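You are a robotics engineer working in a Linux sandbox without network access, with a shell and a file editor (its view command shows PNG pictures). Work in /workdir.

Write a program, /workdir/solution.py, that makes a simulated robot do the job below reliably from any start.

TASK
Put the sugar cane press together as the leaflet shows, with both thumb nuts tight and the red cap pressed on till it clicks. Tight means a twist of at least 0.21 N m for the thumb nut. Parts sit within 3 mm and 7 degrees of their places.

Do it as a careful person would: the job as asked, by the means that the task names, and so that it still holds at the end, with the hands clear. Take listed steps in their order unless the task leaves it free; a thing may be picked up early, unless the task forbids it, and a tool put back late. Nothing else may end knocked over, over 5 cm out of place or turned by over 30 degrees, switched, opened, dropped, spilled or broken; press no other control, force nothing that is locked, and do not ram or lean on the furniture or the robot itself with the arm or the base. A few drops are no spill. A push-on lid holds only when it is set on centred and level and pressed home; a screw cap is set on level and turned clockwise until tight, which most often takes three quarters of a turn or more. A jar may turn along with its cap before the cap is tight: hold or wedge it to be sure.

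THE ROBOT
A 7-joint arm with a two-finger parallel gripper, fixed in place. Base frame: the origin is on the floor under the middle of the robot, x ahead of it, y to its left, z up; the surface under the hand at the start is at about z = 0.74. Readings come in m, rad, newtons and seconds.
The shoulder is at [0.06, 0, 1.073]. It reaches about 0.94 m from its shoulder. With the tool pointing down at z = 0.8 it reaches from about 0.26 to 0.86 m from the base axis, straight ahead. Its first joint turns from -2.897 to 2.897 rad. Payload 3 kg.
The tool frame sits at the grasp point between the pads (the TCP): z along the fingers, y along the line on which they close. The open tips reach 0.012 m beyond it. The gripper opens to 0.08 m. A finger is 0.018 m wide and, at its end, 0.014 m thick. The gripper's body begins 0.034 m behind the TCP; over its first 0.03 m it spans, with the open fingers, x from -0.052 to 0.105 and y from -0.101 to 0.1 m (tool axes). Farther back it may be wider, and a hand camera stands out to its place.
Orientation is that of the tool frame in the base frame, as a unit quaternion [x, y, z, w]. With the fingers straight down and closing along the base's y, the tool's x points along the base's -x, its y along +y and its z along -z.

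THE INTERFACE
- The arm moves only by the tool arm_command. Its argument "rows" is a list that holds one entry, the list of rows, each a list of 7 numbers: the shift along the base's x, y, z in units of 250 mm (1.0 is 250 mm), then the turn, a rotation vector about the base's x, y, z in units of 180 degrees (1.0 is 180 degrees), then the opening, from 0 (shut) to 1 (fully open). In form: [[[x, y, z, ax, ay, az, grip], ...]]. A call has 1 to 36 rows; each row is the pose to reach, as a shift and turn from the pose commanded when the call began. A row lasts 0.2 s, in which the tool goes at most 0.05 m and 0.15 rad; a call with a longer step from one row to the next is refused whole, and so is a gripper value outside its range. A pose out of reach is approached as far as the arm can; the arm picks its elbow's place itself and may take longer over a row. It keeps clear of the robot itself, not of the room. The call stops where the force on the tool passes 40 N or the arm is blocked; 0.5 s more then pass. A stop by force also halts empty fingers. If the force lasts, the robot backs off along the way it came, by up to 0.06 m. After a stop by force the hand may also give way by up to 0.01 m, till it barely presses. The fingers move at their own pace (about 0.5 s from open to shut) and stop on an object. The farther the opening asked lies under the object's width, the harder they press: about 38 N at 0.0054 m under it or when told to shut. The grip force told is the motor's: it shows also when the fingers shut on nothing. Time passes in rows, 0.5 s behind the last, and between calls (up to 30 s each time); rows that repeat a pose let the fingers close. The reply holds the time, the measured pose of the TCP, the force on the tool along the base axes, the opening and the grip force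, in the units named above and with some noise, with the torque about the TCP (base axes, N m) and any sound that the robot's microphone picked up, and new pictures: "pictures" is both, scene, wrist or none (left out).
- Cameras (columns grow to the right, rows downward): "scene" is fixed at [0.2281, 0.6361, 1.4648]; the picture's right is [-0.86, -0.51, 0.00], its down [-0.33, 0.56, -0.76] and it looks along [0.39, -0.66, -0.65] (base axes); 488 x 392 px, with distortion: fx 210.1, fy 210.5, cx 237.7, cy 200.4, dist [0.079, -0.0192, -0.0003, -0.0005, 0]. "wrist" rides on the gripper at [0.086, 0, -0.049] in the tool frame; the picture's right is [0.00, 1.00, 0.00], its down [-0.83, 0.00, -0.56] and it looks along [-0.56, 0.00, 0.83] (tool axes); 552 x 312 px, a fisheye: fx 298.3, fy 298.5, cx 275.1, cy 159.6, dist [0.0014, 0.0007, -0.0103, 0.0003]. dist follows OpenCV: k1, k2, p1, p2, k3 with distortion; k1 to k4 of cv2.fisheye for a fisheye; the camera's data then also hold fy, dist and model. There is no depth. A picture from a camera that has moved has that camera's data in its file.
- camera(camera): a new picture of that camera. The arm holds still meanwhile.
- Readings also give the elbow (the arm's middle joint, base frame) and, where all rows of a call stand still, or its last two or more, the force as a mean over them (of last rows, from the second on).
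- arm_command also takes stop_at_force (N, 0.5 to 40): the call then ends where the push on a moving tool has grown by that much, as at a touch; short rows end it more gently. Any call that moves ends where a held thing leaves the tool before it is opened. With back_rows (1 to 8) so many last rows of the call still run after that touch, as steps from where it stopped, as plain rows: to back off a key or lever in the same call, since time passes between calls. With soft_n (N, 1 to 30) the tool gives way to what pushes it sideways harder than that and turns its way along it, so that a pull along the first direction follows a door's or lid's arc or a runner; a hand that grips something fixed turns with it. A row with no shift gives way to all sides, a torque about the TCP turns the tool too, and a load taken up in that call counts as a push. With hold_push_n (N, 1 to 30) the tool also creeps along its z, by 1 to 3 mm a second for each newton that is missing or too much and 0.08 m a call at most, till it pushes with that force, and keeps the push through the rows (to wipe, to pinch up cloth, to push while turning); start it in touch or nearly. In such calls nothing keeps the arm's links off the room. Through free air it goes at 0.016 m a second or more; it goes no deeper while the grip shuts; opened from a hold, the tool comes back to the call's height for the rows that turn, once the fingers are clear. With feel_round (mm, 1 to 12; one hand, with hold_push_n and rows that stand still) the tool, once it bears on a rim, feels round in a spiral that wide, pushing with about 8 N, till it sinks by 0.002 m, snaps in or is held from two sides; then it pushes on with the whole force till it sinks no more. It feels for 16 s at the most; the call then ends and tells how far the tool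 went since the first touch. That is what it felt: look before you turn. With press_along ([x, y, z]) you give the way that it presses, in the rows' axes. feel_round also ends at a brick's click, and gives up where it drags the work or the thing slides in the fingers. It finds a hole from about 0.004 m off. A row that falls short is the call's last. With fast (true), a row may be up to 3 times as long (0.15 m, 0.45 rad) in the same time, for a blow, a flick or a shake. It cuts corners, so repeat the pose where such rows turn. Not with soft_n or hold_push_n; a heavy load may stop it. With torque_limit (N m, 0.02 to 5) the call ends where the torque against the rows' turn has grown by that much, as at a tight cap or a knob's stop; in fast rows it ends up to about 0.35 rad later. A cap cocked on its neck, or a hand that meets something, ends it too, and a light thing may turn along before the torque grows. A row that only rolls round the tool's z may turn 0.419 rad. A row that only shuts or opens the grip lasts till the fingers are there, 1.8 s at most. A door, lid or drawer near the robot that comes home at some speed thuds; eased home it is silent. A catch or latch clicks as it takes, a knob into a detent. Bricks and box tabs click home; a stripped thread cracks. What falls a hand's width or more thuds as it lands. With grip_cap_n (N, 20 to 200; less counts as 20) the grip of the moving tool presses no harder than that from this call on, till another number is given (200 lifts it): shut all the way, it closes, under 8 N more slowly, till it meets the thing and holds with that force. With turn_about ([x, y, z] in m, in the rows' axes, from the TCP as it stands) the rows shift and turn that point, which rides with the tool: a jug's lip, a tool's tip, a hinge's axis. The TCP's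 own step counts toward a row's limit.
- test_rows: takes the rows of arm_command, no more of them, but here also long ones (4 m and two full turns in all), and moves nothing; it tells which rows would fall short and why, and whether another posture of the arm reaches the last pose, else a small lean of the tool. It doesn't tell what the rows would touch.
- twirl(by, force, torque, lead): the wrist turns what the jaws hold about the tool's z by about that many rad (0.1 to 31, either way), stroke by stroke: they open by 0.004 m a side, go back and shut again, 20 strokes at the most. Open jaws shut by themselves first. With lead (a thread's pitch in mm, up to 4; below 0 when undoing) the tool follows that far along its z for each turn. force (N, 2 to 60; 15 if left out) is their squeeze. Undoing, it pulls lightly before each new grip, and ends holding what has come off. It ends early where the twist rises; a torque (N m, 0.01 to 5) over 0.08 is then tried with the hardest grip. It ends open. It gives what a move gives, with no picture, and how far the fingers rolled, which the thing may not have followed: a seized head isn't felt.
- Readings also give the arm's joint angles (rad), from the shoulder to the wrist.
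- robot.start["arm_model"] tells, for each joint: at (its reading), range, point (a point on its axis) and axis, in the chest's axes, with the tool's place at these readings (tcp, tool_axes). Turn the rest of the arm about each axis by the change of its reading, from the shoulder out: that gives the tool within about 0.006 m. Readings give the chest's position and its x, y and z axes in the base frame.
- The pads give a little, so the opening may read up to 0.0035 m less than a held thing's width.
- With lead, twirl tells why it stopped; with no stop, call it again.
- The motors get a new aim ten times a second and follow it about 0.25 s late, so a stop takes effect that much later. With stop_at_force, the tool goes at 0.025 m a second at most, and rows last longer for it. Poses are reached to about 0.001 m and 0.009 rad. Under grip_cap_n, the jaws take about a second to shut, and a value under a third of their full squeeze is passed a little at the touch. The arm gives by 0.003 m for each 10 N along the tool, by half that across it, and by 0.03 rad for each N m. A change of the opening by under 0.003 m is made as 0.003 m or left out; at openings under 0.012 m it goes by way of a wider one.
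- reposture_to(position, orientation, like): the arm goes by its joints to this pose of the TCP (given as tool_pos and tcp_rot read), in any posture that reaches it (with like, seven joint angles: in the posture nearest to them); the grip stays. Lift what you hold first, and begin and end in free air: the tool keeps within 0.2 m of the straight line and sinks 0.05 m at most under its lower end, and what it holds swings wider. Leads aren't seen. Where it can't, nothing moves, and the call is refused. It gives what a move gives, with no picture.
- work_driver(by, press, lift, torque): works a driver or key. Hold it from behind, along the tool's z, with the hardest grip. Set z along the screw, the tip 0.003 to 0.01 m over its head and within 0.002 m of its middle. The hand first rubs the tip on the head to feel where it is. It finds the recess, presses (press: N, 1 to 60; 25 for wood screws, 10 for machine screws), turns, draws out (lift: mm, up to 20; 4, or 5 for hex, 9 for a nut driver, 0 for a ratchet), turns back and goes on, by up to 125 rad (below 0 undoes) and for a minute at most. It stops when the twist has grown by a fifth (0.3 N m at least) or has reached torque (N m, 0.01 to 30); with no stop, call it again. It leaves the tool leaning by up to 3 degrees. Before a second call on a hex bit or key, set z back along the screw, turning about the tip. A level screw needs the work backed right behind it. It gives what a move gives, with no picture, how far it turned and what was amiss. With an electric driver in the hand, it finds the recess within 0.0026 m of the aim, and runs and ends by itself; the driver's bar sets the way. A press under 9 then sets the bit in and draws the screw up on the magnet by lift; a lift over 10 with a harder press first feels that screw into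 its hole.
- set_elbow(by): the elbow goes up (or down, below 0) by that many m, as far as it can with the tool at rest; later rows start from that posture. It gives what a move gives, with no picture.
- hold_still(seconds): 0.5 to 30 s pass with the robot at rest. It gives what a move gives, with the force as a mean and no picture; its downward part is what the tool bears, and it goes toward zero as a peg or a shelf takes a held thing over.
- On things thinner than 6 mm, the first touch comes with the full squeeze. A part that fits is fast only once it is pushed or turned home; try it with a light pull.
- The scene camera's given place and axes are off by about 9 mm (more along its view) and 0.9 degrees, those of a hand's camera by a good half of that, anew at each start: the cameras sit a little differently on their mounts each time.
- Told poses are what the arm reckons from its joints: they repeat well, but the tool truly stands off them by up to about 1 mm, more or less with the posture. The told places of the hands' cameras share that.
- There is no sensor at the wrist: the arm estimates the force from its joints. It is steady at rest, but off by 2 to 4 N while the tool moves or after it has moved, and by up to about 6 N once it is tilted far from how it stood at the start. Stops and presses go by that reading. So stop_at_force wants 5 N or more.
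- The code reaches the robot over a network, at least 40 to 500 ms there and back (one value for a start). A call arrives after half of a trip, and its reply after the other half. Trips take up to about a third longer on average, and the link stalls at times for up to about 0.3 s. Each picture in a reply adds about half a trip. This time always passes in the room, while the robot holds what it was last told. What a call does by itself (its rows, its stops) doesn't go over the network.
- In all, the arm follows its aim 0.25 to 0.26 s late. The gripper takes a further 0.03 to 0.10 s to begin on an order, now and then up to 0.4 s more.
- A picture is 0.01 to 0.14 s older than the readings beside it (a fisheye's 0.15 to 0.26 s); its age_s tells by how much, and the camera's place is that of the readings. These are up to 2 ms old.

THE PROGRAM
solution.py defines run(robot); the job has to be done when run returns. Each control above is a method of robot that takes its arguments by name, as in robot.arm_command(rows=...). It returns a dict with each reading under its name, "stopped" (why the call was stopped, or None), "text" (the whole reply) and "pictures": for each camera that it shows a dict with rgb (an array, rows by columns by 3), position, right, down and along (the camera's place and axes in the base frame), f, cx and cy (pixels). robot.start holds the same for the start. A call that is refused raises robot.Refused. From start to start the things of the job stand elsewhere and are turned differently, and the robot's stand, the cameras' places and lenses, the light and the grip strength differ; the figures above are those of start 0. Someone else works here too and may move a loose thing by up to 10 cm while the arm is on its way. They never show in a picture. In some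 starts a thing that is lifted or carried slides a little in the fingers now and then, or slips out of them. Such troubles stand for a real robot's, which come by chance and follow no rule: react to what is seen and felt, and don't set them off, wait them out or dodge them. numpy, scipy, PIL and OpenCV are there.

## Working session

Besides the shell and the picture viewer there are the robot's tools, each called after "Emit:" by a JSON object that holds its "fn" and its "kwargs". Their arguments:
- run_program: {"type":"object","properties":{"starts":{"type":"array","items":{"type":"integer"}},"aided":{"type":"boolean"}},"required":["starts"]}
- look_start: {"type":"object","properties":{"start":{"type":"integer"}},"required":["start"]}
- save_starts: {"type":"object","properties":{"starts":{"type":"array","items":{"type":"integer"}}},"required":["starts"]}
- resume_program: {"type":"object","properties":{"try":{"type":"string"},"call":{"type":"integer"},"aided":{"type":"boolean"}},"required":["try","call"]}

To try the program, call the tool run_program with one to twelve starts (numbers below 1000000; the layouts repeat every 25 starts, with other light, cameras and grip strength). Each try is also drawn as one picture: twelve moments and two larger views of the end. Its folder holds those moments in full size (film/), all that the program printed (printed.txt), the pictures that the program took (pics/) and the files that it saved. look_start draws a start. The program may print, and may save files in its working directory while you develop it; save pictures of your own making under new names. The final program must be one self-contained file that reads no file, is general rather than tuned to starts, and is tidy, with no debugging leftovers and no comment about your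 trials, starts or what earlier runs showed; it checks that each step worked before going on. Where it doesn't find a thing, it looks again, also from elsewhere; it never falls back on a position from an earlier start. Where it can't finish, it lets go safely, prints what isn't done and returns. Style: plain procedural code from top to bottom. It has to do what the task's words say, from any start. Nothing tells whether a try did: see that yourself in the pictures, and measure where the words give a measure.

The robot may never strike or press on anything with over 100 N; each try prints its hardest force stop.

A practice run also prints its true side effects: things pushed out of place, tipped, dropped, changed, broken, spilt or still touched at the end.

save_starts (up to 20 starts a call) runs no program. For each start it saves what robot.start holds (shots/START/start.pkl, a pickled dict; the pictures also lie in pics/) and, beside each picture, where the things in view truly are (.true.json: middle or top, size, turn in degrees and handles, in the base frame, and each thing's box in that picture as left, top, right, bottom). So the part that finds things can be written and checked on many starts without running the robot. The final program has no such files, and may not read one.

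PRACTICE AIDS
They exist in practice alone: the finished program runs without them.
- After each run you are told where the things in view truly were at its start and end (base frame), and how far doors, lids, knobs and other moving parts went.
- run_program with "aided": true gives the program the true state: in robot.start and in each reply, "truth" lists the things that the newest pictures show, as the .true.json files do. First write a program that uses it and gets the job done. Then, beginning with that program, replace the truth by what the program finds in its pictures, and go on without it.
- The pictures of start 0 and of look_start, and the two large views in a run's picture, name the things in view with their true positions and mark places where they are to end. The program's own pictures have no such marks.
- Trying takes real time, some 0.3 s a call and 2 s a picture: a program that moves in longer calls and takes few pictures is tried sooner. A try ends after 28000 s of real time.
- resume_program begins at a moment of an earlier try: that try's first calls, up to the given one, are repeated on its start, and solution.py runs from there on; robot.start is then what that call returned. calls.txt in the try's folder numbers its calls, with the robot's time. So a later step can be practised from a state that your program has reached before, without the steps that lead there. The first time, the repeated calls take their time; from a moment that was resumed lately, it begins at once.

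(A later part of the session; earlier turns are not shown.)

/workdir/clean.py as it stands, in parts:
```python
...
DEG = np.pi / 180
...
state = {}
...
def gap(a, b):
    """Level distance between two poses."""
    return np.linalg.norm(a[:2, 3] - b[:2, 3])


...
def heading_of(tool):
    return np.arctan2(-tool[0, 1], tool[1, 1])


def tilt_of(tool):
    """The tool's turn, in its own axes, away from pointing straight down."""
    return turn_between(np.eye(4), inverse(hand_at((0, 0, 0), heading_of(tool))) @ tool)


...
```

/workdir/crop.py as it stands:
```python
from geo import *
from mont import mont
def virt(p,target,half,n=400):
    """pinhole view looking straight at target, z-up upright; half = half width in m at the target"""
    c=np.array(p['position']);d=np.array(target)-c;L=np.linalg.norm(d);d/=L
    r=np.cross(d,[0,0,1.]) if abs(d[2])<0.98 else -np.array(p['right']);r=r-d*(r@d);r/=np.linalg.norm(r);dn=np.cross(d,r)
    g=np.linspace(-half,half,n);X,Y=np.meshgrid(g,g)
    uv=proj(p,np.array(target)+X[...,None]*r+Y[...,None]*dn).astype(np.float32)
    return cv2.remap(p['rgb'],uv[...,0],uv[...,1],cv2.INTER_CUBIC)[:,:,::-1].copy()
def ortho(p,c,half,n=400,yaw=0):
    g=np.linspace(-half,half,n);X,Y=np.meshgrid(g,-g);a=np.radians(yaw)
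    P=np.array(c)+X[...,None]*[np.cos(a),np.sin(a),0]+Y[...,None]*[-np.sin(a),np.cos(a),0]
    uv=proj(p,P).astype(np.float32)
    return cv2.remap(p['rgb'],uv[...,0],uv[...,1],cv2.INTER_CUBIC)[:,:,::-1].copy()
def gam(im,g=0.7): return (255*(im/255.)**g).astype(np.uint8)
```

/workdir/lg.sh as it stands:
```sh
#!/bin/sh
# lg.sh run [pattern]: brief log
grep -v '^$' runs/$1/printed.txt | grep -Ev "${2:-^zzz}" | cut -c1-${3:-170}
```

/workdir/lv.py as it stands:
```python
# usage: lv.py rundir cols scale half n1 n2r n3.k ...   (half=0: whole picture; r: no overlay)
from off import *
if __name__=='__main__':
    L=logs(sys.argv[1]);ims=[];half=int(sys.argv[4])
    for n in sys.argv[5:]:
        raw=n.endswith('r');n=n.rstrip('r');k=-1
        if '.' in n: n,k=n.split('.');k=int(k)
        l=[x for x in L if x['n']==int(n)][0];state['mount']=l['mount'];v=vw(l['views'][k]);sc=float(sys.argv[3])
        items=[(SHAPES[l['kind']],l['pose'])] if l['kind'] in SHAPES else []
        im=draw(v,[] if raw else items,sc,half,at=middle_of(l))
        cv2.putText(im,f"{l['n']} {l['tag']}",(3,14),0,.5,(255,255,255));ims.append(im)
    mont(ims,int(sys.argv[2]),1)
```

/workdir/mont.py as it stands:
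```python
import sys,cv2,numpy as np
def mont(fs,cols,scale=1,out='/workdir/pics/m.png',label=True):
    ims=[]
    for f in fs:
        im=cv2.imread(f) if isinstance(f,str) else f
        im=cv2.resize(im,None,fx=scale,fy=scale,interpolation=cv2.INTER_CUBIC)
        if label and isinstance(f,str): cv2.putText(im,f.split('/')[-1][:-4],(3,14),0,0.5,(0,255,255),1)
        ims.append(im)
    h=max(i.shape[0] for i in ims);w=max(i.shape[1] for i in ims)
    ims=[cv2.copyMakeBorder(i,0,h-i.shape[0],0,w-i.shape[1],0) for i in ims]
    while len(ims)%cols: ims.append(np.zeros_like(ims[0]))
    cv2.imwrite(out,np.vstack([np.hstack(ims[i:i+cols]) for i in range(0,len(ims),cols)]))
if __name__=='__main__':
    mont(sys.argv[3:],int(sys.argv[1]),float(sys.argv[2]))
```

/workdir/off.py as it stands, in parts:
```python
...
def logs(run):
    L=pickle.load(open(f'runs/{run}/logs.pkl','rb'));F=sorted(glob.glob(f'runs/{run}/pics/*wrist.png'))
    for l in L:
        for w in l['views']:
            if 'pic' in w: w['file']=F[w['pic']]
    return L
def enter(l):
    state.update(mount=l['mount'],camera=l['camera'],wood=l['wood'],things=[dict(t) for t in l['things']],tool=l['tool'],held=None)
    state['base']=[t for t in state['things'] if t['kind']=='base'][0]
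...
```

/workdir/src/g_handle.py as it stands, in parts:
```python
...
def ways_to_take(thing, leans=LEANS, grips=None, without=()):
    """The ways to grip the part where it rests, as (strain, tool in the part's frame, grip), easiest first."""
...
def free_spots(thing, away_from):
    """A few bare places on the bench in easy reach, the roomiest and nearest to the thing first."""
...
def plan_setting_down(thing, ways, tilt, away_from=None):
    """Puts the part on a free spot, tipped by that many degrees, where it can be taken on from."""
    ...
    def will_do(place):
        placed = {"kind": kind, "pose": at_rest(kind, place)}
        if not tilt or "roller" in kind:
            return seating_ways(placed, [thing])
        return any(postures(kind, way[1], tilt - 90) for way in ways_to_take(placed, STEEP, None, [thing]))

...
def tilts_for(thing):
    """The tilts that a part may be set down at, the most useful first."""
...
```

```bash
cd /workdir; F='twirl|base base 0.[5-9]|located [a-z ]* 0.[5-9]./0.[5-9]|twist at the|check|gripped.* 0.[5-9]. F|down.*lean -?[01]$|held [a-z ]*0.[5-9].*\]  $|square|heard snap|together|END|real|stock base cpu [0-9]* missing \[\] leaflet'; for s in 110 113 115 116; do echo "== $s"; ./lg.sh 033_start$s "$F" 190 | head -20; done; echo == 111; ./lg.sh 033_start111 'base base 0.[5-9]' 190 | head -52
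```

```text
== 110
54 351 base base 0.00 d [0. 0.] 0.00
  * joints [ 0.5  0.3 -1.4  2.3  0.4  0.8 -0.1]
  * joints [ 0.7  0.3 -1.4  2.2  0.3  0.9  0.1]
  * 669 the tool went since the first touch [0.0, 0.0, 0.0]
  * stop 669 stopped in row 3: it sank and bears again, or is held from two sides; the commanded pose i [ 424.7 -282.7  135.7]
83 902 gripped short roller w 8.2 lean 0 0.10 F 31 at [ -0.1   0.2 108.5]
87 929 gripped short roller w 8.2 lean 0 0.17 F 31 at [  0.7  -0.6 108.4]
109 1048 held crank 0.72 d [ 0.3  0.  -0.4] rot [-0.   2.3  0. ] SLID 
110 1056 set down crank [ 190.7 -728.3   22. ] up 1.00 yaw -36 tilt 0 lean -27
== 113
54 307 base base 0.00 d [0. 0.] 0.00
62 342 gripped nut w 29.5 lean -0 0.45 F 20 at [-0.2 -0.1 14.6]
91 1166 gripped drive roller w 8.1 lean 0 0.16 F 21 at [ -0.3  -0.  114.2]
95 1187 gripped drive roller w 8.1 lean 0 0.17 F 20 at [ -0.6  -0.1 114.2]
117 1299 set down cap [ 682.3 -110.4    8. ] up 1.00 yaw -40 tilt 0 lean -15
== 115
54 303 base base 0.00 d [0. 0.] 0.00
79 804 gripped short roller w 8.1 lean -0 0.11 F 26 at [  0.1   0.3 107.9]
108 962 gripped cap w 20.8 lean 10 0.48 F 26 at [-1.5  0.1 18.2]
109 966 held cap 0.45 d [-0.5  0.1  0.2] rot [-0.   0.4 -0. ]  
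110 972 set down cap [ 672.  -187.2    8. ] up 1.00 yaw -50 tilt 0 lean 10
113 988 gripped cap w 21.1 lean 0 0.48 F 26 at [-0.   0.4 13.6]
== 116
23 190 down short roller True from [-23.5   0.2  43. ] to [-23.2  -0.1  22. ] lean 40
54 311 base base 0.00 d [0. 0.] 0.00
106 954 set down cap [ 711.8 -234.5    8. ] up 1.00 yaw -70 tilt 0 lean -15
109 968 gripped cap w 21.2 lean 1 0.45 F 33 at [-0.1 -0.3 13.5]
110 972 held cap 0.47 d [-0.4  0.  -0.1] rot [-0.   0.4  0. ]  
== 111
1 69 stock base cpu 20 missing [] leaflet 0.76; holder 0.88; drive roller 0.64; short roller 0.67; plate 0.88; crank 0.83; gear 0.81; gear 0.77; sleeve 0.72; sleeve 0.71; bush 0.84; bush 0.8
2 95 located bush 0.79/0.80 d [-0.4  0.1] 0
3 99 located bush 0.73/0.79 d [ 0.1 -0.5] 0
4 106 gripped bush w 26.9 lean 0 0.83 F 40 at [-0.6 -0.  23.5]
  * 108 heard thud
  * stop 108 stopped in row 7: the held thing left the tool; the commanded pose is now the measured one [561.1 236.8 143.5]
Setback: a move fell short (stopped in row 7: the held thing left the tool; the commanded pose is now the measured one)
  forget bush [515.2 296.7  12.5] up 1.00 yaw 0 w 0.0
5 124 stock base cpu 2 missing [] bush 0.67 [540.7 300.   14. ] up 0.00 yaw 68
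6 132 located bush 0.71/0.72 d [0.2 0.1] 0 up 0.0
7 135 located drive roller 0.63/0.63 d [-0.3 -0. ] 5
8 141 located drive roller 0.62/0.60 d [ 0.1 -0. ] 1
9 151 gripped drive roller w 8.1 lean 0 0.77 F 39 at [ -0.4  -0.2 114.7]
  * stop 153 stopped in row 4: the held thing left the tool; the commanded pose is now the measured one [614.3 303.6 154.2]
Setback: a move fell short (stopped in row 4: the held thing left the tool; the commanded pose is now the measured one)
  forget drive roller [626.6 286.8  48.8] up 1.00 yaw 31 w 0.0
10 169 stock base cpu 5 missing [] drive roller 0.66 [601.1 334.3  22.2] up 0.00 yaw 118
11 181 located bush 0.67/0.66 d [ 0.3 -0.3] -0 up 0.0
12 192 located bush 0.73/0.80 d [-0.4 -0. ] 0 up 0.0
13 202 gripped bush w 26.3 lean 0 0.81 F 39 at [-17.4  -0.2  10.9]
14 213 held bush 0.80 d [-0.2 -0.   0.1] rot [0. 0. 0.]  
15 219 set down bush [452.4 336.9  14. ] up -0.00 yaw -0 tilt 90 lean 0
16 222 located bush 0.31/0.25 d [-25.3   4.1] -0 up -0.0
  forget bush [452.4 336.9  14. ] up -0.00 yaw -0 w 79.9
Setback: the bush is not where it was
  forget drive roller [601.1 334.3  22.2] up 0.00 yaw 118 w 79.9
17 239 stock base cpu 5 missing [] drive roller 0.69 [554.6 411.9  22.2] up 0.00 yaw 151; bush 0.70 [451.6 350.9  14. ] up 0.00 yaw 179
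18 250 located bush 0.72/0.72 d [-0.4  0.4] 1 up 0.0
19 255 located bush 0.63/0.84 d [ 0.9 -0.5] -1 up 0.0
20 262 gripped bush w 26.0 lean -15 0.66 F 39 at [-15.9  -0.2  16.1]
  * joints [ 0.8  0.5  0.2  2.3 -1.4  1.  -0.5]
21 271 held bush 0.72 d [-0.1 -0.   0.2] rot [-0.  -0.1  0. ]  
22 277 set down bush [427.  340.   12.5] up 1.00 yaw -30 tilt 25 lean 50
23 284 located bush 0.84/0.85 d [-0.4  0.5] 0
24 288 located bush 0.87/0.84 d [0.4 0.2] 0
25 296 gripped bush w 27.0 lean -0 0.71 F 39 at [ 0.4  0.3 22.8]
26 302 held bush 0.74 d [-0.1 -0.1  0. ] rot [-0.  -0.3 -0. ]  
28 305 down bush True from [-24.2   0.1  31.1] to [-24.    0.3  23.5] lean -0
29 308 held bush 0.78 d [-0.1 -0.2  0. ] rot [-0.  -0.2 -0. ]  
31 311 down bush True from [-24.2   0.2  30.5] to [-24.4  -0.1  16.9] lean 0
33 316 check bush bush 0.88
34 321 located bush 0.82/0.82 d [-0.4 -0.1] 0
35 324 located bush 0.84/0.83 d [0.1 0.5] 0
36 332 gripped bush w 26.6 lean -0 0.30 F 39 at [ 0.3  0.1 22.8]
  forget bush [578.6 446.7  12.5] up 1.00 yaw 0 w 26.6
Setback: the bush does not sit in the fingers as planned
37 352 stock base cpu 0 missing [] bush 0.85 [578.9 446.3  12.5] up 1.00 yaw 0
38 358 located bush 0.80/0.80 d [-0.   0.2] 0
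39 361 located bush 0.85/0.83 d [0.2 0.2] 0
40 367 gripped bush w 26.6 lean -0 0.29 F 39 at [-0.4  0.  22.8]
  forget bush [579.1 446.7  12.5] up 1.00 yaw 0 w 26.6
Setback: the bush does not sit in the fingers as planned
```

```bash
cd /workdir; ./lg.sh 033_start106 zzz 330 | sed -n 2,8p; python3 lv.py 033_start111 3 1.0 0 35 36 36r 16 12 25; cp pics/m.png pics/a.png; python3 lv.py 033_start108 3 1.0 0 87.0 87.1 88 86 84 73
```

```text
2 118 located bush 0.69/0.69 d [ 0.8 -0.4] 0
3 133 located bush 0.70/0.69 d [-0.1  0.3] 0
  * stop 140 stopped in row 1: the force on the tool passed its limit at 40 N (the readings are from af [462.7   8.9  27.6]
4 141 gripped bush w 26.3 lean 20 0.66 F 33 at [-5.6  0.3 27.2]
5 151 held bush 0.76 d [-0.4  0.   0.4] rot [ 0.  -0.2  0. ]  
6 158 set down bush [440.  220.9  12.5] up 1.00 yaw 130 tilt 0 lean 20
7 161 located bush 0.78/0.78 d [1. 0.] -0
```

View /workdir/pics/a.png

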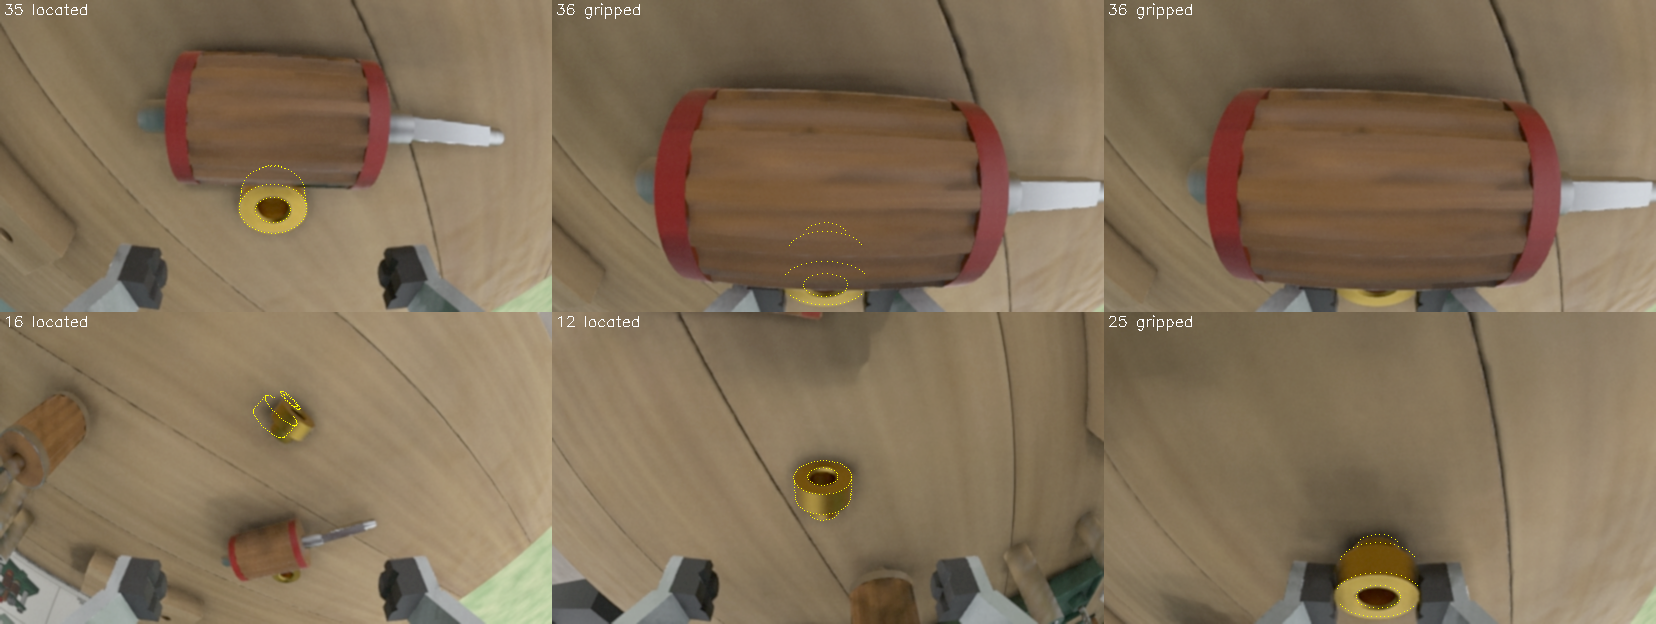

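View /workdir/pics/m.png

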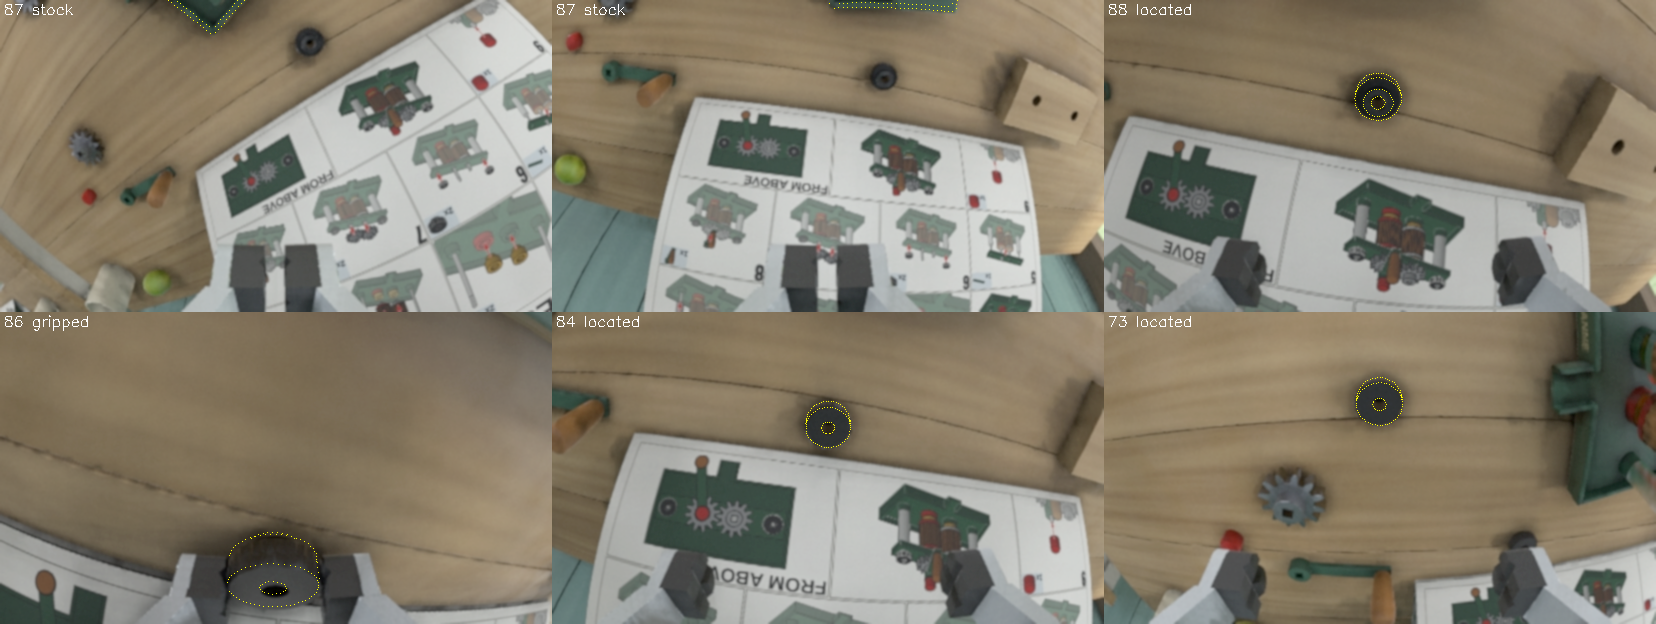

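```bash
cd /workdir; cat > t20.py <<'E'
from off import *
run,n=sys.argv[1],int(sys.argv[2])
L=logs(run);l=[x for x in L if x['n']==n][0];enter(l);state['bench']=L[0]['bench']
t=min((t for t in state['things'] if t['kind']==l['kind']),key=lambda t:gap(t['pose'],l['pose']))
W=ways_to_take(t);print(len(W),[(round(w[0],1),round(tilt_of(t['pose']@w[1])[1]/DEG),round(heading_of(t['pose']@w[1])/DEG)) for w in W[:12]])
print([np.round(x,2) for x in free_spots(t,None)])
f=s.best_plan
def bp(thing,ways,places_for,will_do=lambda p:True):
    c=[]
    def wd(p): r=will_do(p);c.append(int(bool(r)));return r
    t0=time.time();r=f(thing,ways,places_for,wd);print('best_plan',len(ways),bool(r),c,round(time.time()-t0));return r
s.best_plan=bp
for tilt in tilts_for(t): print(tilt,bool(plan_setting_down(t,W,tilt)))
E
timeout 500 python3 t20.py 033_start108 88
```

```text
0 []
[array([0.65, 0.37]), array([0.75, 0.05]), array([0.55, 0.35]), array([0.59, 0.45]), array([0.45, 0.33])]
90 False
180 False
```

```bash
cd /workdir && wc -l src/*.py && cat src/a_head.py src/e_motion.py
```

```text
   67 src/a_head.py
  189 src/b_shapes.py
  195 src/c_views.py
  274 src/d_find.py
  246 src/e_motion.py
  154 src/f_survey.py
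  317 src/g_handle.py
  240 src/h_build.py
 1682 total
"""Assembles the sugar cane press as its leaflet shows.

The hand camera is calibrated on the press base, the bench is surveyed, and each part is
then looked at closely, picked up, measured in the hand and set in its place by touch.
Lengths are in metres unless a table says millimetres; a pose is a 4 x 4 matrix.
"""
from contextlib import suppress
from itertools import islice, product

import cv2
import numpy as np
from scipy.optimize import least_squares
from scipy.spatial.transform import Rotation

MM = 0.001
DEG = np.pi / 180
TABLE = 0.74
UP = np.array([0.0, 0.0, 1.0])

state = {}


# ---------------------------------------------------------------- poses

def pose_of(x=0.0, y=0.0, z=0.0, yaw=0.0):
    c, s = np.cos(yaw), np.sin(yaw)
    return np.array([[c, -s, 0, x], [s, c, 0, y], [0, 0, 1, z], [0, 0, 0, 1.0]])


def turned(vector):
    pose = np.eye(4)
    pose[:3, :3] = Rotation.from_rotvec(vector).as_matrix()
    return pose


def shifted(pose, by):
    return pose_of(*by) @ pose


def inverse(pose):
    return np.linalg.inv(pose)


def carry(pose, points):
    return np.asarray(points) @ pose[:3, :3].T + pose[:3, 3]


def yaw_of(pose):
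    return np.arctan2(pose[1, 0], pose[0, 0])


def azimuth(point):
    return np.arctan2(point[1], point[0])


def wrap(angle, period=2 * np.pi):
    return (angle + period / 2) % period - period / 2


def gap(a, b):
    """Level distance between two poses."""
    return np.linalg.norm(a[:2, 3] - b[:2, 3])


def turn_between(a, b):
    return Rotation.from_matrix(b[:3, :3] @ a[:3, :3].T).as_rotvec()


# ---------------------------------------------------------------- the arm's reach and the room it needs

class Trouble(Exception):
    """A step did not work out: why, and perhaps the place to look at."""


OPEN = 0.08
UPPER_ARM, LOWER_ARM = 0.3266, 0.3928
REACH, NEAREST = 0.717, 0.31
# Boxes as least and greatest x, y, z in millimetres: the hand in the tool's axes, the arm at its wrist.
HAND = np.array([(-21, -101, -64, 21, 101, -34), (-29, -101, -104, 29, 101, -64),
                 (-53, -16, -95, -20, 16, -34), (68, -15, -72, 105, 15, -34),
                 (45, -7, -95, 70, 7, -55), (20, -7, -115, 45, 7, -75), (-48, -66, -160, 48, 66, -104)]) * MM
WRIST = np.array([(-50, -82, -58, 135, 82, 55)]) * MM
FOREARM = np.array([(-300, -120, -56, 0, 120, 90)]) * MM


def hand_at(point, heading, lean=0.0):
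    """Fingers down, leaning toward the heading, which is the way the hand camera looks."""
    return pose_of(*point, heading) @ turned((0, np.pi - lean, 0))


def heading_of(tool):
    return np.arctan2(-tool[0, 1], tool[1, 1])


def tilt_of(tool):
    """The tool's turn, in its own axes, away from pointing straight down."""
    return turn_between(np.eye(4), inverse(hand_at((0, 0, 0), heading_of(tool))) @ tool)


def roll_of(tool):
    """How far the last joint is from the middle of its range."""
    return wrap(heading_of(tool) - azimuth(tool[:3, 3] - state["shoulder"]) - 45 * DEG)


def wrist_of(tool):
    """The wrist's frame: x toward the hand's axis, z back along it."""
    axis = tool[:3, 2]
    flange = tool[:3, 3] - 0.207 * axis
    outward = (flange - state["shoulder"]) * (1, 1, 0)
    outward -= axis * (outward @ axis)
    outward /= np.linalg.norm(outward)
    wrist = np.eye(4)
    wrist[:3] = np.c_[outward, np.cross(outward, axis), -axis, flange - 0.088 * outward]
    return wrist


def spare_reach(tool):
    return REACH - np.linalg.norm(wrist_of(tool)[:3, 3] - state["shoulder"])


def spare_roll(tool):
    """A bent arm adds to the last joint's range by swinging its elbow."""
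    lean = np.arccos(np.clip(-tool[2, 2], -1, 1))
    return 173 * DEG + 2 * max(spare_reach(tool), 0) - 0.3 * lean - abs(roll_of(tool))


def within_reach(tool):
    """The pose, moved toward the robot or away from it as far as its reach asks."""
    radius = np.hypot(*tool[:2, 3])
    outward = tool[:3, 3] * (1, 1, 0) / radius
    tool = shifted(tool, outward * max(NEAREST - radius, 0))
    while spare_reach(tool) < 0 and np.hypot(*tool[:2, 3]) > NEAREST:
        tool = shifted(tool, -outward * 2 * MM)
    return tool


def obstacles(*but):
    return np.vstack([np.zeros((0, 3))] + [points_of(thing) for thing in state["things"]
                                          if all(thing is not other for other in but)])


def box_gaps(boxes, pose, points):
    """The distances from the boxes, taken 3 mm wider, to the points within 50 mm and to the bench."""
    least, most = boxes[:, :3] - (3 * MM, 3 * MM, 0), boxes[:, 3:] + (3 * MM, 3 * MM, 0)
    local = carry(inverse(pose), points)
    local = local[((local > least.min(0) - 0.05) & (local < most.max(0) + 0.05)).all(1), None]
    outside = np.maximum(np.maximum(least - local, local - most), 0)
    return np.r_[np.linalg.norm(outside, axis=2).min(1), lowest(boxes, pose)]


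def lowest(boxes, pose):
    """The height of the boxes' lowest corner over the bench."""
    return pose[2, 3] - TABLE + np.minimum(boxes[:, :3] * pose[2, :3], boxes[:, 3:] * pose[2, :3]).sum(1).min()


def finger_boxes(opening):
    boxes = FINGER["boxes"] + np.array([0, opening / 2, 0] * 2)
    return np.vstack([boxes, boxes[:, [0, 4, 2, 3, 1, 5]] * [1, -1, 1, 1, -1, 1]])


def forearm_of(tool, share):
    """The forearm's frame at the wrist, x along it, with the elbow raised by that share of what it can."""
    wrist = wrist_of(tool)[:3, 3]
    way = wrist - state["shoulder"]
    span = np.linalg.norm(way)
    bend = np.arccos(min(1.0, (LOWER_ARM ** 2 + span ** 2 - UPPER_ARM ** 2) / (2 * LOWER_ARM * span)))
    return pose_of(*wrist, azimuth(way)) @ turned((0, share * bend - np.arcsin(way[2] / span), 0))


def body_gaps(tool, points):
    """The gaps round the hand's body, the wrist and the forearm."""
    return np.concatenate([box_gaps(boxes, pose, points) for boxes, pose in
                           ((HAND, tool), (WRIST, wrist_of(tool)), (FOREARM, forearm_of(tool, 0.6)))])


def load():
    """The boxes of the fingers and of what they hold, each with its place in the tool's frame."""
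    held = state["held"]
    return [(finger_boxes(max(state["grip"], state["width"])), np.eye(4))] + (
        [(SHAPES[held["kind"]]["boxes"], held["in hand"])] if held else [])


def room_at(tool, points):
    return min(body_gaps(tool, points).min(), *(box_gaps(boxes, tool @ place, points).min() for boxes, place in load()))


def in_the_clear(tool):
    """The pose, raised and drawn in as far as the things round it ask."""
    points, tool = obstacles(state["held"]), within_reach(tool)
    while room_at(tool, points) < 0.015 and tool[2, 3] < 1.25:
        tool = within_reach(shifted(tool, UP * 0.015))
    return tool


# ---------------------------------------------------------------- moving

def note(reply):
    tool = pose_of(*reply["tool_pos"])
    tool[:3, :3] = Rotation.from_quat(reply["tcp_rot"]).as_matrix()
    state.update(tool=tool, width=reply["gripper_width"], joints=np.array(reply["joint angles"]))
    state["clicked"] |= "snap" in str(reply.get("heard")) or "click" in str(reply.get("heard"))
    return reply


def send(poses, **options):
    now = state["tool"]
    rows = [[*(pose[:3, 3] - now[:3, 3]) / 0.25, *turn_between(now, pose) / np.pi, state["grip"] / OPEN]
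            for pose in poses]
    return note(state["robot"].arm_command(rows=[np.array(rows).tolist()], **options))


def between(a, b, step=0.04, turn_step=0.125):
    """Poses on the straight way from a to b."""
    shift, turn = b[:3, 3] - a[:3, 3], turn_between(a, b)
    count = int(max(np.linalg.norm(shift) / step, np.linalg.norm(turn) / turn_step)) + 1
    poses = [turned(turn * k / count) @ a for k in range(1, count + 1)]
    for k, pose in enumerate(poses, 1):
        pose[:3, 3] = a[:3, 3] + shift * k / count
    return poses


def glide(path, step=0.04, **options):
    """Goes through the poses; returns why it was stopped, or None."""
    rows = [row for a, b in zip([state["tool"], *path], path) for row in between(a, b, step)]
    for first in range(0, len(rows), 22):
        reply = send(rows[first:first + 22], **options)
        if reply["stopped"]:
            return reply["stopped"]
    return None


def move(*path, step=0.04, **options):
    """A move through free air."""
    stopped = glide(path, step, **options)
    if stopped or np.linalg.norm(state["tool"][:3, 3] - path[-1][:3, 3]) > 8 * MM:
        raise Trouble(f"a move fell short ({stopped})")


def rest(**options):
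    return send([state["tool"]] * 2, **options)


def settle(goal):
    """Comes down to the pose as closely as the arm can; its joints stick in very small moves."""
    move(goal, goal, step=0.015)
    for _ in range(2):
        if np.linalg.norm(goal[:2, 3] - state["tool"][:2, 3]) < 0.55 * MM:
            break
        aim = shifted(goal, 0.3 * (state["tool"][:3, 3] - goal[:3, 3]))
        move(shifted(aim, UP * 2 * MM), aim, aim)


def set_grip(opening):
    state["grip"] = min(opening, OPEN)
    rest()


def look():
    reply = rest(pictures="wrist")
    if state["held"]:
        state["held"]["pose"] = state["tool"] @ state["held"]["in hand"]
    return view_from(reply["pictures"]["wrist"], state["tool"], state["width"])


def sweep(a, b):
    """Poses from a to b that go round the robot and turn the hand through the side that it can."""
    def polar(tool):
        way = tool[:3, 3] - state["shoulder"]
        return np.array([np.hypot(*way[:2]), azimuth(way), way[2], roll_of(tool), *tilt_of(tool)])

    start, end = polar(a), polar(b)
    if abs(start[3]) > 140 * DEG:
        start[3] += 2 * np.pi * round((state["mid roll"] - state["joints"][6] - start[3]) / (2 * np.pi))
    if abs(end[3]) > 172 * DEG and abs(start[3]) > 90 * DEG:
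        end[3] = start[3] + wrap(end[3] - start[3])
    stations = [start, end]
    if abs(end[3] - start[3]) > 20 * DEG or abs(end[0] - start[0]) > 0.1:
        stations[1:1] = [station * (1, 1, 1, 1, 0, 0, 0) for station in stations if np.linalg.norm(station[4:]) > 28 * DEG]
    poses = []
    for start, end in zip(stations, stations[1:]):
        change = end - start
        count = int(max(np.linalg.norm(change[:3] * (1, max(start[0], end[0]), 1)) / 0.038,
                        np.hypot(change[1] + change[3], np.linalg.norm(change[4:])) / 0.12)) + 1
        for k in range(1, count + 1):
            radius, angle, z, roll, *tilt = start + change * k / count
            point = state["shoulder"] + (radius * np.cos(angle), radius * np.sin(angle), z)
            poses.append(hand_at(point, angle + roll + 45 * DEG) @ turned(tilt))
    return poses


def travel(goal):
    """Goes up, across and down to the goal, at the least height that clears everything."""
    start, points = state["tool"], obstacles(state["held"])
    over = 0.04 if state["held"] else 0.16

    def raised(tool, height):
        rise = height - min(lowest(boxes, tool @ place) for boxes, place in load())
        return [within_reach(pose) for pose in between(tool, shifted(tool, UP * rise))] if rise > 0 else []

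    in_place = gap(start, goal) < 0.01 and np.linalg.norm(turn_between(start, goal)) < 8 * DEG
    for height in np.arange(over if gap(start, goal) > 0.12 else 0, 0.5, 0.02):
        up, down = [start, *raised(start, height)], [goal, *raised(goal, height)]
        across = [within_reach(pose) for pose in sweep(up[-1], down[-1])]
        if in_place or all(room_at(pose, points) > 0.013 for pose in [up[-1], *across]):
            break
    move(*up[1:], *up[1:][-1:], *across[:-1], *down[1:][-1:], *down[::-1])


def look_at(point, heading, distance):
    """A picture with the point over its middle, or from as near to that as the arm can go."""
    tool = hand_at((0, 0, 0), heading)
    travel(in_the_clear(shifted(tool, point - carry(tool @ state["camera"], (0, -0.2 * distance, distance)))))
    return look()
```

```bash
cd /workdir && cat src/g_handle.py
```

```text
# ---------------------------------------------------------------- choosing a grip
# In millimetres and degrees. Width: between the pads. Pads: the height of their middle on the part, for an
# upright and for a leaning hand. Turns: the hand's headings to the part. Shifts: places along the part.
# Back: how far the hand stays back. The first grip of a part is the one that it is seated with; the others serve to move it.

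ROUND = range(0, 360, 10)
SQUARE = range(0, 360, 90)
ROLLER_GRIPS = [dict(width=44, pads=(50, 50), turns=ROUND), dict(width=11, pads=(4, 4), turns=ROUND, from_below=True)]
GRIPS = {
    "bush": [dict(width=28, pads=(19.5, 16), turns=ROUND), dict(width=28, pads=(17, 17), turns=ROUND, back=8)],
    "short roller": [dict(width=8, pads=(105, 108), turns=SQUARE, play=2.5), *ROLLER_GRIPS],
    "drive roller": [dict(width=8, pads=(111, 114), turns=SQUARE, play=2.5), *ROLLER_GRIPS],
    "sleeve": [dict(width=22, pads=(69.5, 62), turns=ROUND), dict(width=22, pads=(40, 40), turns=ROUND)],
    "plate": [dict(width=40, pads=(10.3, 10), turns=(0, 180), shifts=(0, -15, 15, -40, 40))],
    "nut": [dict(width=30, pads=(10.8, 10), turns=ROUND), dict(width=30, pads=(10, 10), turns=ROUND, back=5)],
    "gear": [dict(width=24, pads=(22, 25.5), turns=ROUND), dict(width=55, pads=(7, 6), turns=range(0, 360, 30))],
    "crank": [dict(width=24, pads=(10.3, 10), turns=(0, -12, 12, -24, 24, 180)),
              dict(width=21, pads=(50, 48), turns=ROUND, shifts=(84,), play=1)],
    "cap": [dict(width=22, pads=(10.3, 9), turns=ROUND), dict(width=22, pads=(10, 10), turns=ROUND, back=5)],
}
# The turn after which a part fits its seat again, and the tilt from which it rights itself when let go.
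ALIKE = {"short roller": 90, "drive roller": 90, "gear": 90, "plate": 180, "crank": 360}
RIGHTS = {"short roller": 3, "drive roller": 3, "sleeve": 6, "plate": 11, "crank": 6}
LEANS = range(-55, 56, 5)
STEEP = (-45, -40, 20, 25)
PAD = 3.4 * MM
MARGIN = 7 * MM


def strain(tool, opening, others, own):
    """How awkward a pose is, by what is near the hand and by the arm's limits; infinite where it won't do."""
    reach, roll = spare_reach(tool), spare_roll(tool)
    if min(reach, roll) < 0 or lowest(HAND, tool) < 2 * MM:
        return np.inf
    gaps = np.r_[box_gaps(finger_boxes(opening), tool, others), body_gaps(tool, np.vstack([others, own]))]
    if gaps.min() < 0.9 * MM:
        return np.inf
    return (np.log1p(np.exp(-gaps / (5 * MM)).sum()) + 2 * np.exp(-gaps.min() / (2 * MM))
            + 1.5 * (tool[2, 2] > -0.999) + 5 * (1 + tool[2, 2])
            + 25 * max(0, 0.25 + forearm_of(tool, 1)[:3, 2] @ tool[:3, 2]) + 3 * np.exp(-reach / 0.012)
            + np.exp(-roll / 0.2) + (abs(roll_of(tool)) / np.pi) ** 4)


def near(points, pose):
    return points[np.linalg.norm(points[:, :2] - pose[:2, 3], axis=1) < 0.35]


def ways_to_take(thing, leans=LEANS, grips=None, without=()):
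    """The ways to grip the part where it rests, as (strain, tool in the part's frame, grip), easiest first."""
    pose, own, ways = thing["pose"], points_of(thing), []
    others = near(obstacles(thing, *without), pose)
    for rank, grip in enumerate(GRIPS[thing["kind"]][:grips]):
        width, shifts = grip["width"] * MM, grip.get("shifts", (0,))
        for lean, shift, turn in product(leans, shifts, grip["turns"]):
            across = pose @ pose_of(yaw=turn * DEG)
            if abs(across[2, 1]) < 0.1:
                point = carry(pose, (shift * MM, 0, grip["pads"][lean != 0 or not upright(thing)] * MM))
                tool = hand_at(point, heading_of(across), lean * DEG) @ pose_of(z=-PAD - grip.get("back", 0) * MM)
                low = TABLE + lowest(finger_boxes(width), tool) - own[:, 2].min()
                tool = shifted(tool, UP * max(0, 1.3 * MM - low))
                extra, hand = abs(shift - shifts[0]) / 8 + rank, inverse(pose) @ tool
                if slant_of(hand) > 87 or "from_below" not in grip:
                    ways.append((strain(tool, width + 2 * MARGIN, others, own) + extra, hand, grip))
    return sorted((way for way in ways if way[0] < np.inf), key=lambda way: way[0])


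def best_plan(thing, ways, places_for, will_do=lambda place: True):
    """The easiest pair of a way to grip the part and a place for it, as (hand, grip, place); or None."""
    skin, others, known, plans = SHAPES[thing["kind"]]["skin"], obstacles(thing), {}, []
    for take, hand, grip in ways:
        for extra, place in places_for(hand):
            key = (np.round(place @ hand, 4) + 0.0).tobytes()
            if key not in known:
                known[key] = strain(place @ hand, grip["width"] * MM + MARGIN, near(others, place), carry(place, skin))
            plans.append((take + extra + known[key], hand, grip, place))
    plans = sorted((plan for plan in plans if plan[0] < np.inf), key=lambda plan: plan[0])
    return next((plan[1:] for plan in plans[:25] if will_do(plan[3])), None)


def slant_of(hand):
    """How many degrees the hand is off coming straight onto the part's top."""
    return 180 - lean_of(hand)


def seating_ways(thing, without=()):
    """A standing part goes in from straight above; a roller also from a leaning grip."""
    roller = "roller" in thing["kind"]
    ways = ways_to_take(thing, LEANS if roller else [0], 1, without) if roller or upright(thing) else []
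    return [way for way in ways if slant_of(way[1]) < 57]


def plan_seating(thing, seat):
    """A roller may also go in turned the wrong way, as it can be turned in its bush afterwards."""
    alike = ALIKE.get(thing["kind"], 10)
    places = [(3 * (spin % alike > 0), state["base"]["pose"] @ seat @ pose_of(yaw=spin * DEG))
              for spin in range(0, 360, 15 if "roller" in thing["kind"] else alike)]
    return best_plan(thing, seating_ways(thing), lambda hand: places)


def free_spots(thing, away_from):
    """A few bare places on the bench in easy reach, the roomiest and nearest to the thing first."""
    grid, bare = state["bench"]
    usable = (np.abs(np.linalg.norm(grid, axis=2) - 0.61) < 0.16) & (bare > 0.03)
    spots, points = grid[usable], obstacles(thing)[::3]
    size = np.hypot(*(points_of(thing) - middle_of(thing))[:, :2].T).max()
    room = np.array([(np.linalg.norm(points[:, :2] - spot, axis=1) - 0.4 * (points[:, 2] - TABLE)).min() for spot in spots])
    room = np.minimum(room, 2 * bare[usable]) - size
    merit = np.minimum(room, 0.08) - 0.15 * np.linalg.norm(spots - middle_of(thing)[:2], axis=1)
    merit[room < 0.025] = -np.inf
    if away_from:
        merit[np.linalg.norm(spots - middle_of(away_from)[:2], axis=1) < 0.2] = -np.inf
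    for _ in range(5):
        if merit.max() > -np.inf:
            spot = spots[merit.argmax()]
            merit[np.linalg.norm(spots - spot, axis=1) < 0.1] = -np.inf
            yield spot


def at_rest(kind, place):
    """How a part that is let go in this pose comes to rest: it tips over its lowest point."""
    points, lean = carry(place, SHAPES[kind]["skin"]), lean_of(place)
    foot, axis = points[points[:, 2].argmin()], pose_of(yaw=azimuth(place[:2, 2]))[:3, 1]
    return pose_of(*foot) @ turned(axis * (90 * round(lean / 90) - lean) * DEG) @ pose_of(*-foot) @ place


def postures(kind, hand, tilt):
    """The poses in which a part, held so, touches the bench at about that tilt, each with the degrees it is off."""
    form, found = SHAPES[kind], []
    slack = (11 if kind in LONG else 21) if tilt else 3 if slant_of(hand) < 30 else RIGHTS.get(kind, 26)
    for lean in LEANS:
        pose = hand_at((0, 0, 0), 0, lean * DEG) @ inverse(hand)
        if abs(lean_of(pose) - tilt) < slack:
            pose = shifted(pose, UP * TABLE - np.r_[carry(pose, form["middle"])[:2], carry(pose, form["skin"])[:, 2].min()])
            if lowest(HAND, pose @ hand) > 2 * MM:
                found.append((abs(lean_of(pose) - tilt), pose))
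    return sorted(found, key=lambda posture: posture[0])[:3]


def plan_setting_down(thing, ways, tilt, away_from=None):
    """Puts the part on a free spot, tipped by that many degrees, where it can be taken on from."""
    kind = thing["kind"]
    ways = list(islice((way for way in ways if postures(kind, way[1], tilt)), 60))

    def places_for(hand):
        return [(off / 4, pose_of(*spot, 0, turn * DEG) @ pose)
                for off, pose in postures(kind, hand, tilt) for turn in range(0, 360, 30)]

    def will_do(place):
        placed = {"kind": kind, "pose": at_rest(kind, place)}
        if not tilt or "roller" in kind:
            return seating_ways(placed, [thing])
        return any(postures(kind, way[1], tilt - 90) for way in ways_to_take(placed, STEEP, None, [thing]))

    for spot in free_spots(thing, away_from) if ways else []:
        plan = best_plan(thing, ways, places_for, will_do)
        if plan:
            return plan
    return None


def tilts_for(thing):
    """The tilts that a part may be set down at, the most useful first."""
    if upright(thing):
        return [STANDING]
    if "roller" in thing["kind"]:
        return [LYING, STANDING]
    return [LYING, OVERTURNED] if lean_of(thing["pose"]) > 135 else [STANDING, LYING]


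# ---------------------------------------------------------------- picking up and setting down

def refine(thing, views):
    """Fits a part's pose in close pictures, its place last in the newest; tells whether that shows it there."""
    others = neighbours(thing)
    trial = fit_best(thing, views, (6, 4, 2.5, 1.5), others)
    if thing["kind"] in SQUARES and upright(thing):
        find_square(trial, views, others)
    fit_resting(trial, views, (2.5, 1.5, 1.5), others)
    fit_resting(trial, views[-1:], (5, 3, 1.5, 1.5), others, turning=False)
    if trial["agree"] > THERE:
        thing.update(trial)
    return trial["agree"] > THERE


def inspect(thing):
    """A close look at a part from the side that it is likely to be taken from."""
    point, ways = middle_of(thing), ways_to_take(thing, [0], 1)
    heading = heading_of(thing["pose"] @ ways[0][1]) if ways and thing["kind"] in ("plate", "crank") else azimuth(point)
    state["grip"] = OPEN
    thing["views"] = [look_at(point, heading, 0.18 + (point[2] - TABLE))]
    if not refine(thing, thing["views"]) or thing["agree"] < (THERE if thing.get("sought") else 0.45):
        raise lost(thing, "is not where it was")


def grasp(thing, hand, grip):
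    """Looks at the part once more on the way down and grips it."""
    width, thing["grip"] = grip["width"] * MM, grip
    goal, own = thing["pose"] @ hand, points_of(thing)
    top = own[np.linalg.norm(own[:, :2] - goal[:2, 3], axis=1) < 0.03, 2].max()
    over = max(top - TABLE - lowest(finger_boxes(width), goal), 0.012)
    state["grip"] = OPEN
    travel(in_the_clear(goal @ pose_of(z=-(over + 0.025) / -goal[2, 2])))
    before = {**thing}
    if not refine(thing, thing["views"] + [look()]) or gap(before["pose"], thing["pose"]) > 6 * MM:
        raise lost(thing, "is not where it was")
    goal = thing["pose"] @ hand
    if grip["turns"] is ROUND and upright(thing):
        goal = hand_at(goal[:3, 3], heading_of(before["pose"] @ hand)) @ turned(tilt_of(goal))
    state["grip"] = width + 2 * MARGIN
    settle(shifted(goal, UP * (over + 0.006)))
    move(goal, step=0.01, stop_at_force=8)
    settle(goal)
    set_grip(0)
    if not holds(thing):
        raise lost(thing, "is not between the pads")
    measure_grip(thing, hand, look())
    state["held"] = thing


def holds(thing):
    return -2.7 < state["width"] / MM - thing["grip"]["width"] < 1.3 + thing["grip"].get("play", 0)


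def measure_grip(thing, hand, view):
    """How the part sits in the hand: where it was seen, as the pads have centred and squared it."""
    in_hand = inverse(view["tool"]) @ thing["pose"]
    pads = hand @ pose_of(z=PAD)
    thing["pivot"] = pose_of(*pads[:3, 3], heading_of(pads))
    if len(thing["grip"]["turns"]) <= 4:
        in_hand = in_hand @ pose_of(yaw=wrap(heading_of(inverse(in_hand)) - heading_of(hand)))
    in_hand[1, 3] -= (in_hand @ thing["pivot"])[1, 3]
    spin = 0.05 * (thing["kind"] in ("gear", "crank"))
    pose, _ = fit(SHAPES[thing["kind"]], view["tool"] @ in_hand, [view],
                  (0.1 * MM, 0.3 * MM, 0, 0, 0, spin), pivot=thing["pivot"])
    thing["in hand"] = inverse(view["tool"]) @ pose
    thing["seen"], thing["agree"] = fit_in_hand(thing, view, thing["in hand"])


def fit_in_hand(thing, view, in_hand):
    spin = 0.02 * (thing["kind"] in ("gear", "crank"))
    pose, agree = fit(SHAPES[thing["kind"]], view["tool"] @ in_hand, [view],
                      (0.7 * MM, 0.1 * MM, 2 * MM, 0, 0.03, spin), (5, 3, 2, 1.5), pivot=thing["pivot"])
    return inverse(view["tool"]) @ pose, agree


def measure_held(view):
    """Follows a slide of the part in the fingers by the change in how it shows."""
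    thing = state["held"]
    if not holds(thing):
        raise Trouble(f"the {thing['kind']} has left the fingers")
    seen, agree = fit_in_hand(thing, view, thing["seen"])
    if agree < 0.75 * thing["agree"]:
        pivot = thing["pivot"]
        guesses = [thing["seen"] @ pivot @ turned((0, tilt * DEG, 0)) @ pose_of(z=-drop * MM) @ inverse(pivot)
                   for drop, tilt in product((0, 4, 8, 12), (0, -6, 6, -14, 14))]
        seen, agree = max((fit_in_hand(thing, view, guess) for guess in guesses), key=lambda trial: trial[1])
    points = SHAPES[thing["kind"]]["edges"][:, :3]
    before, after = [project(view, carry(view["tool"] @ pose, points)) for pose in (thing["seen"], seen)]
    if (np.linalg.norm(after - before, axis=1) - 1.5)[within(view, before)].sum() > 0:
        thing["in hand"] = seen @ inverse(thing["seen"]) @ thing["in hand"]
        thing["seen"], thing["agree"] = seen, agree
    thing["pose"] = view["tool"] @ thing["in hand"]


def let_go(thing, pose):
    set_grip(state["width"] + MARGIN + 2 * MM)
    state["held"], thing["pose"], thing["sought"] = None, pose, False
    clear = points_of(thing)[:, 2].max() - state["tool"][2, 3] + 0.03
    move(within_reach(shifted(state["tool"], UP * max(clear, 0.05))), step=0.015)


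def set_down(thing, place):
    travel(within_reach(shifted(place @ inverse(thing["in hand"]), UP * 0.03)))
    measure_held(look())
    goal = place @ inverse(thing["in hand"])
    settle(shifted(goal, UP * 0.012))
    glide([shifted(goal, -UP * 4 * MM)], step=0.004, stop_at_force=5)
    let_go(thing, at_rest(thing["kind"], place))


def move_aside(thing, away_from=None):
    """Takes the part to a free spot, if there is a way."""
    ends = [thing["pose"], end_for_end(thing)][:1 + (thing["kind"] == "sleeve" and not upright(thing))]
    for tilt, thing["pose"] in product(tilts_for(thing), ends):
        plan = plan_setting_down(thing, ways_to_take(thing), tilt, away_from)
        if plan:
            grasp(thing, *plan[:2])
            set_down(thing, plan[2])
            return True
    return False


def in_the_way(thing):
    """The loose parts that hinder the easiest grip which this one would offer without them."""
    loose = [other for other in state["things"] if other is not thing and "seat" not in other and other["kind"] in GRIPS]
    for _, hand, grip in ways_to_take(thing, without=loose)[:1]:
        opening, nothing = grip["width"] * MM + 2 * MARGIN, np.zeros((0, 3))
        return [other for other in loose if strain(thing["pose"] @ hand, opening, points_of(other), nothing) == np.inf]
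    return []


def fetch(thing, seat):
    """Gets the part into the hand, held so that it can go into its seat; returns the seat as turned."""
    for _ in range(6):
        inspect(thing)
        plan = plan_seating(thing, seat)
        if plan:
            grasp(thing, *plan[:2])
            if thing["agree"] < 0.8 * SURE:
                state["held"] = None
                raise lost(thing, "does not sit in the fingers as planned")
            return inverse(state["base"]["pose"]) @ plan[2]
        if not move_aside(thing) and not any(inspect(other) or move_aside(other, thing) for other in in_the_way(thing)):
            break
    raise Trouble(f"there is no way to take the {thing['kind']}")
```

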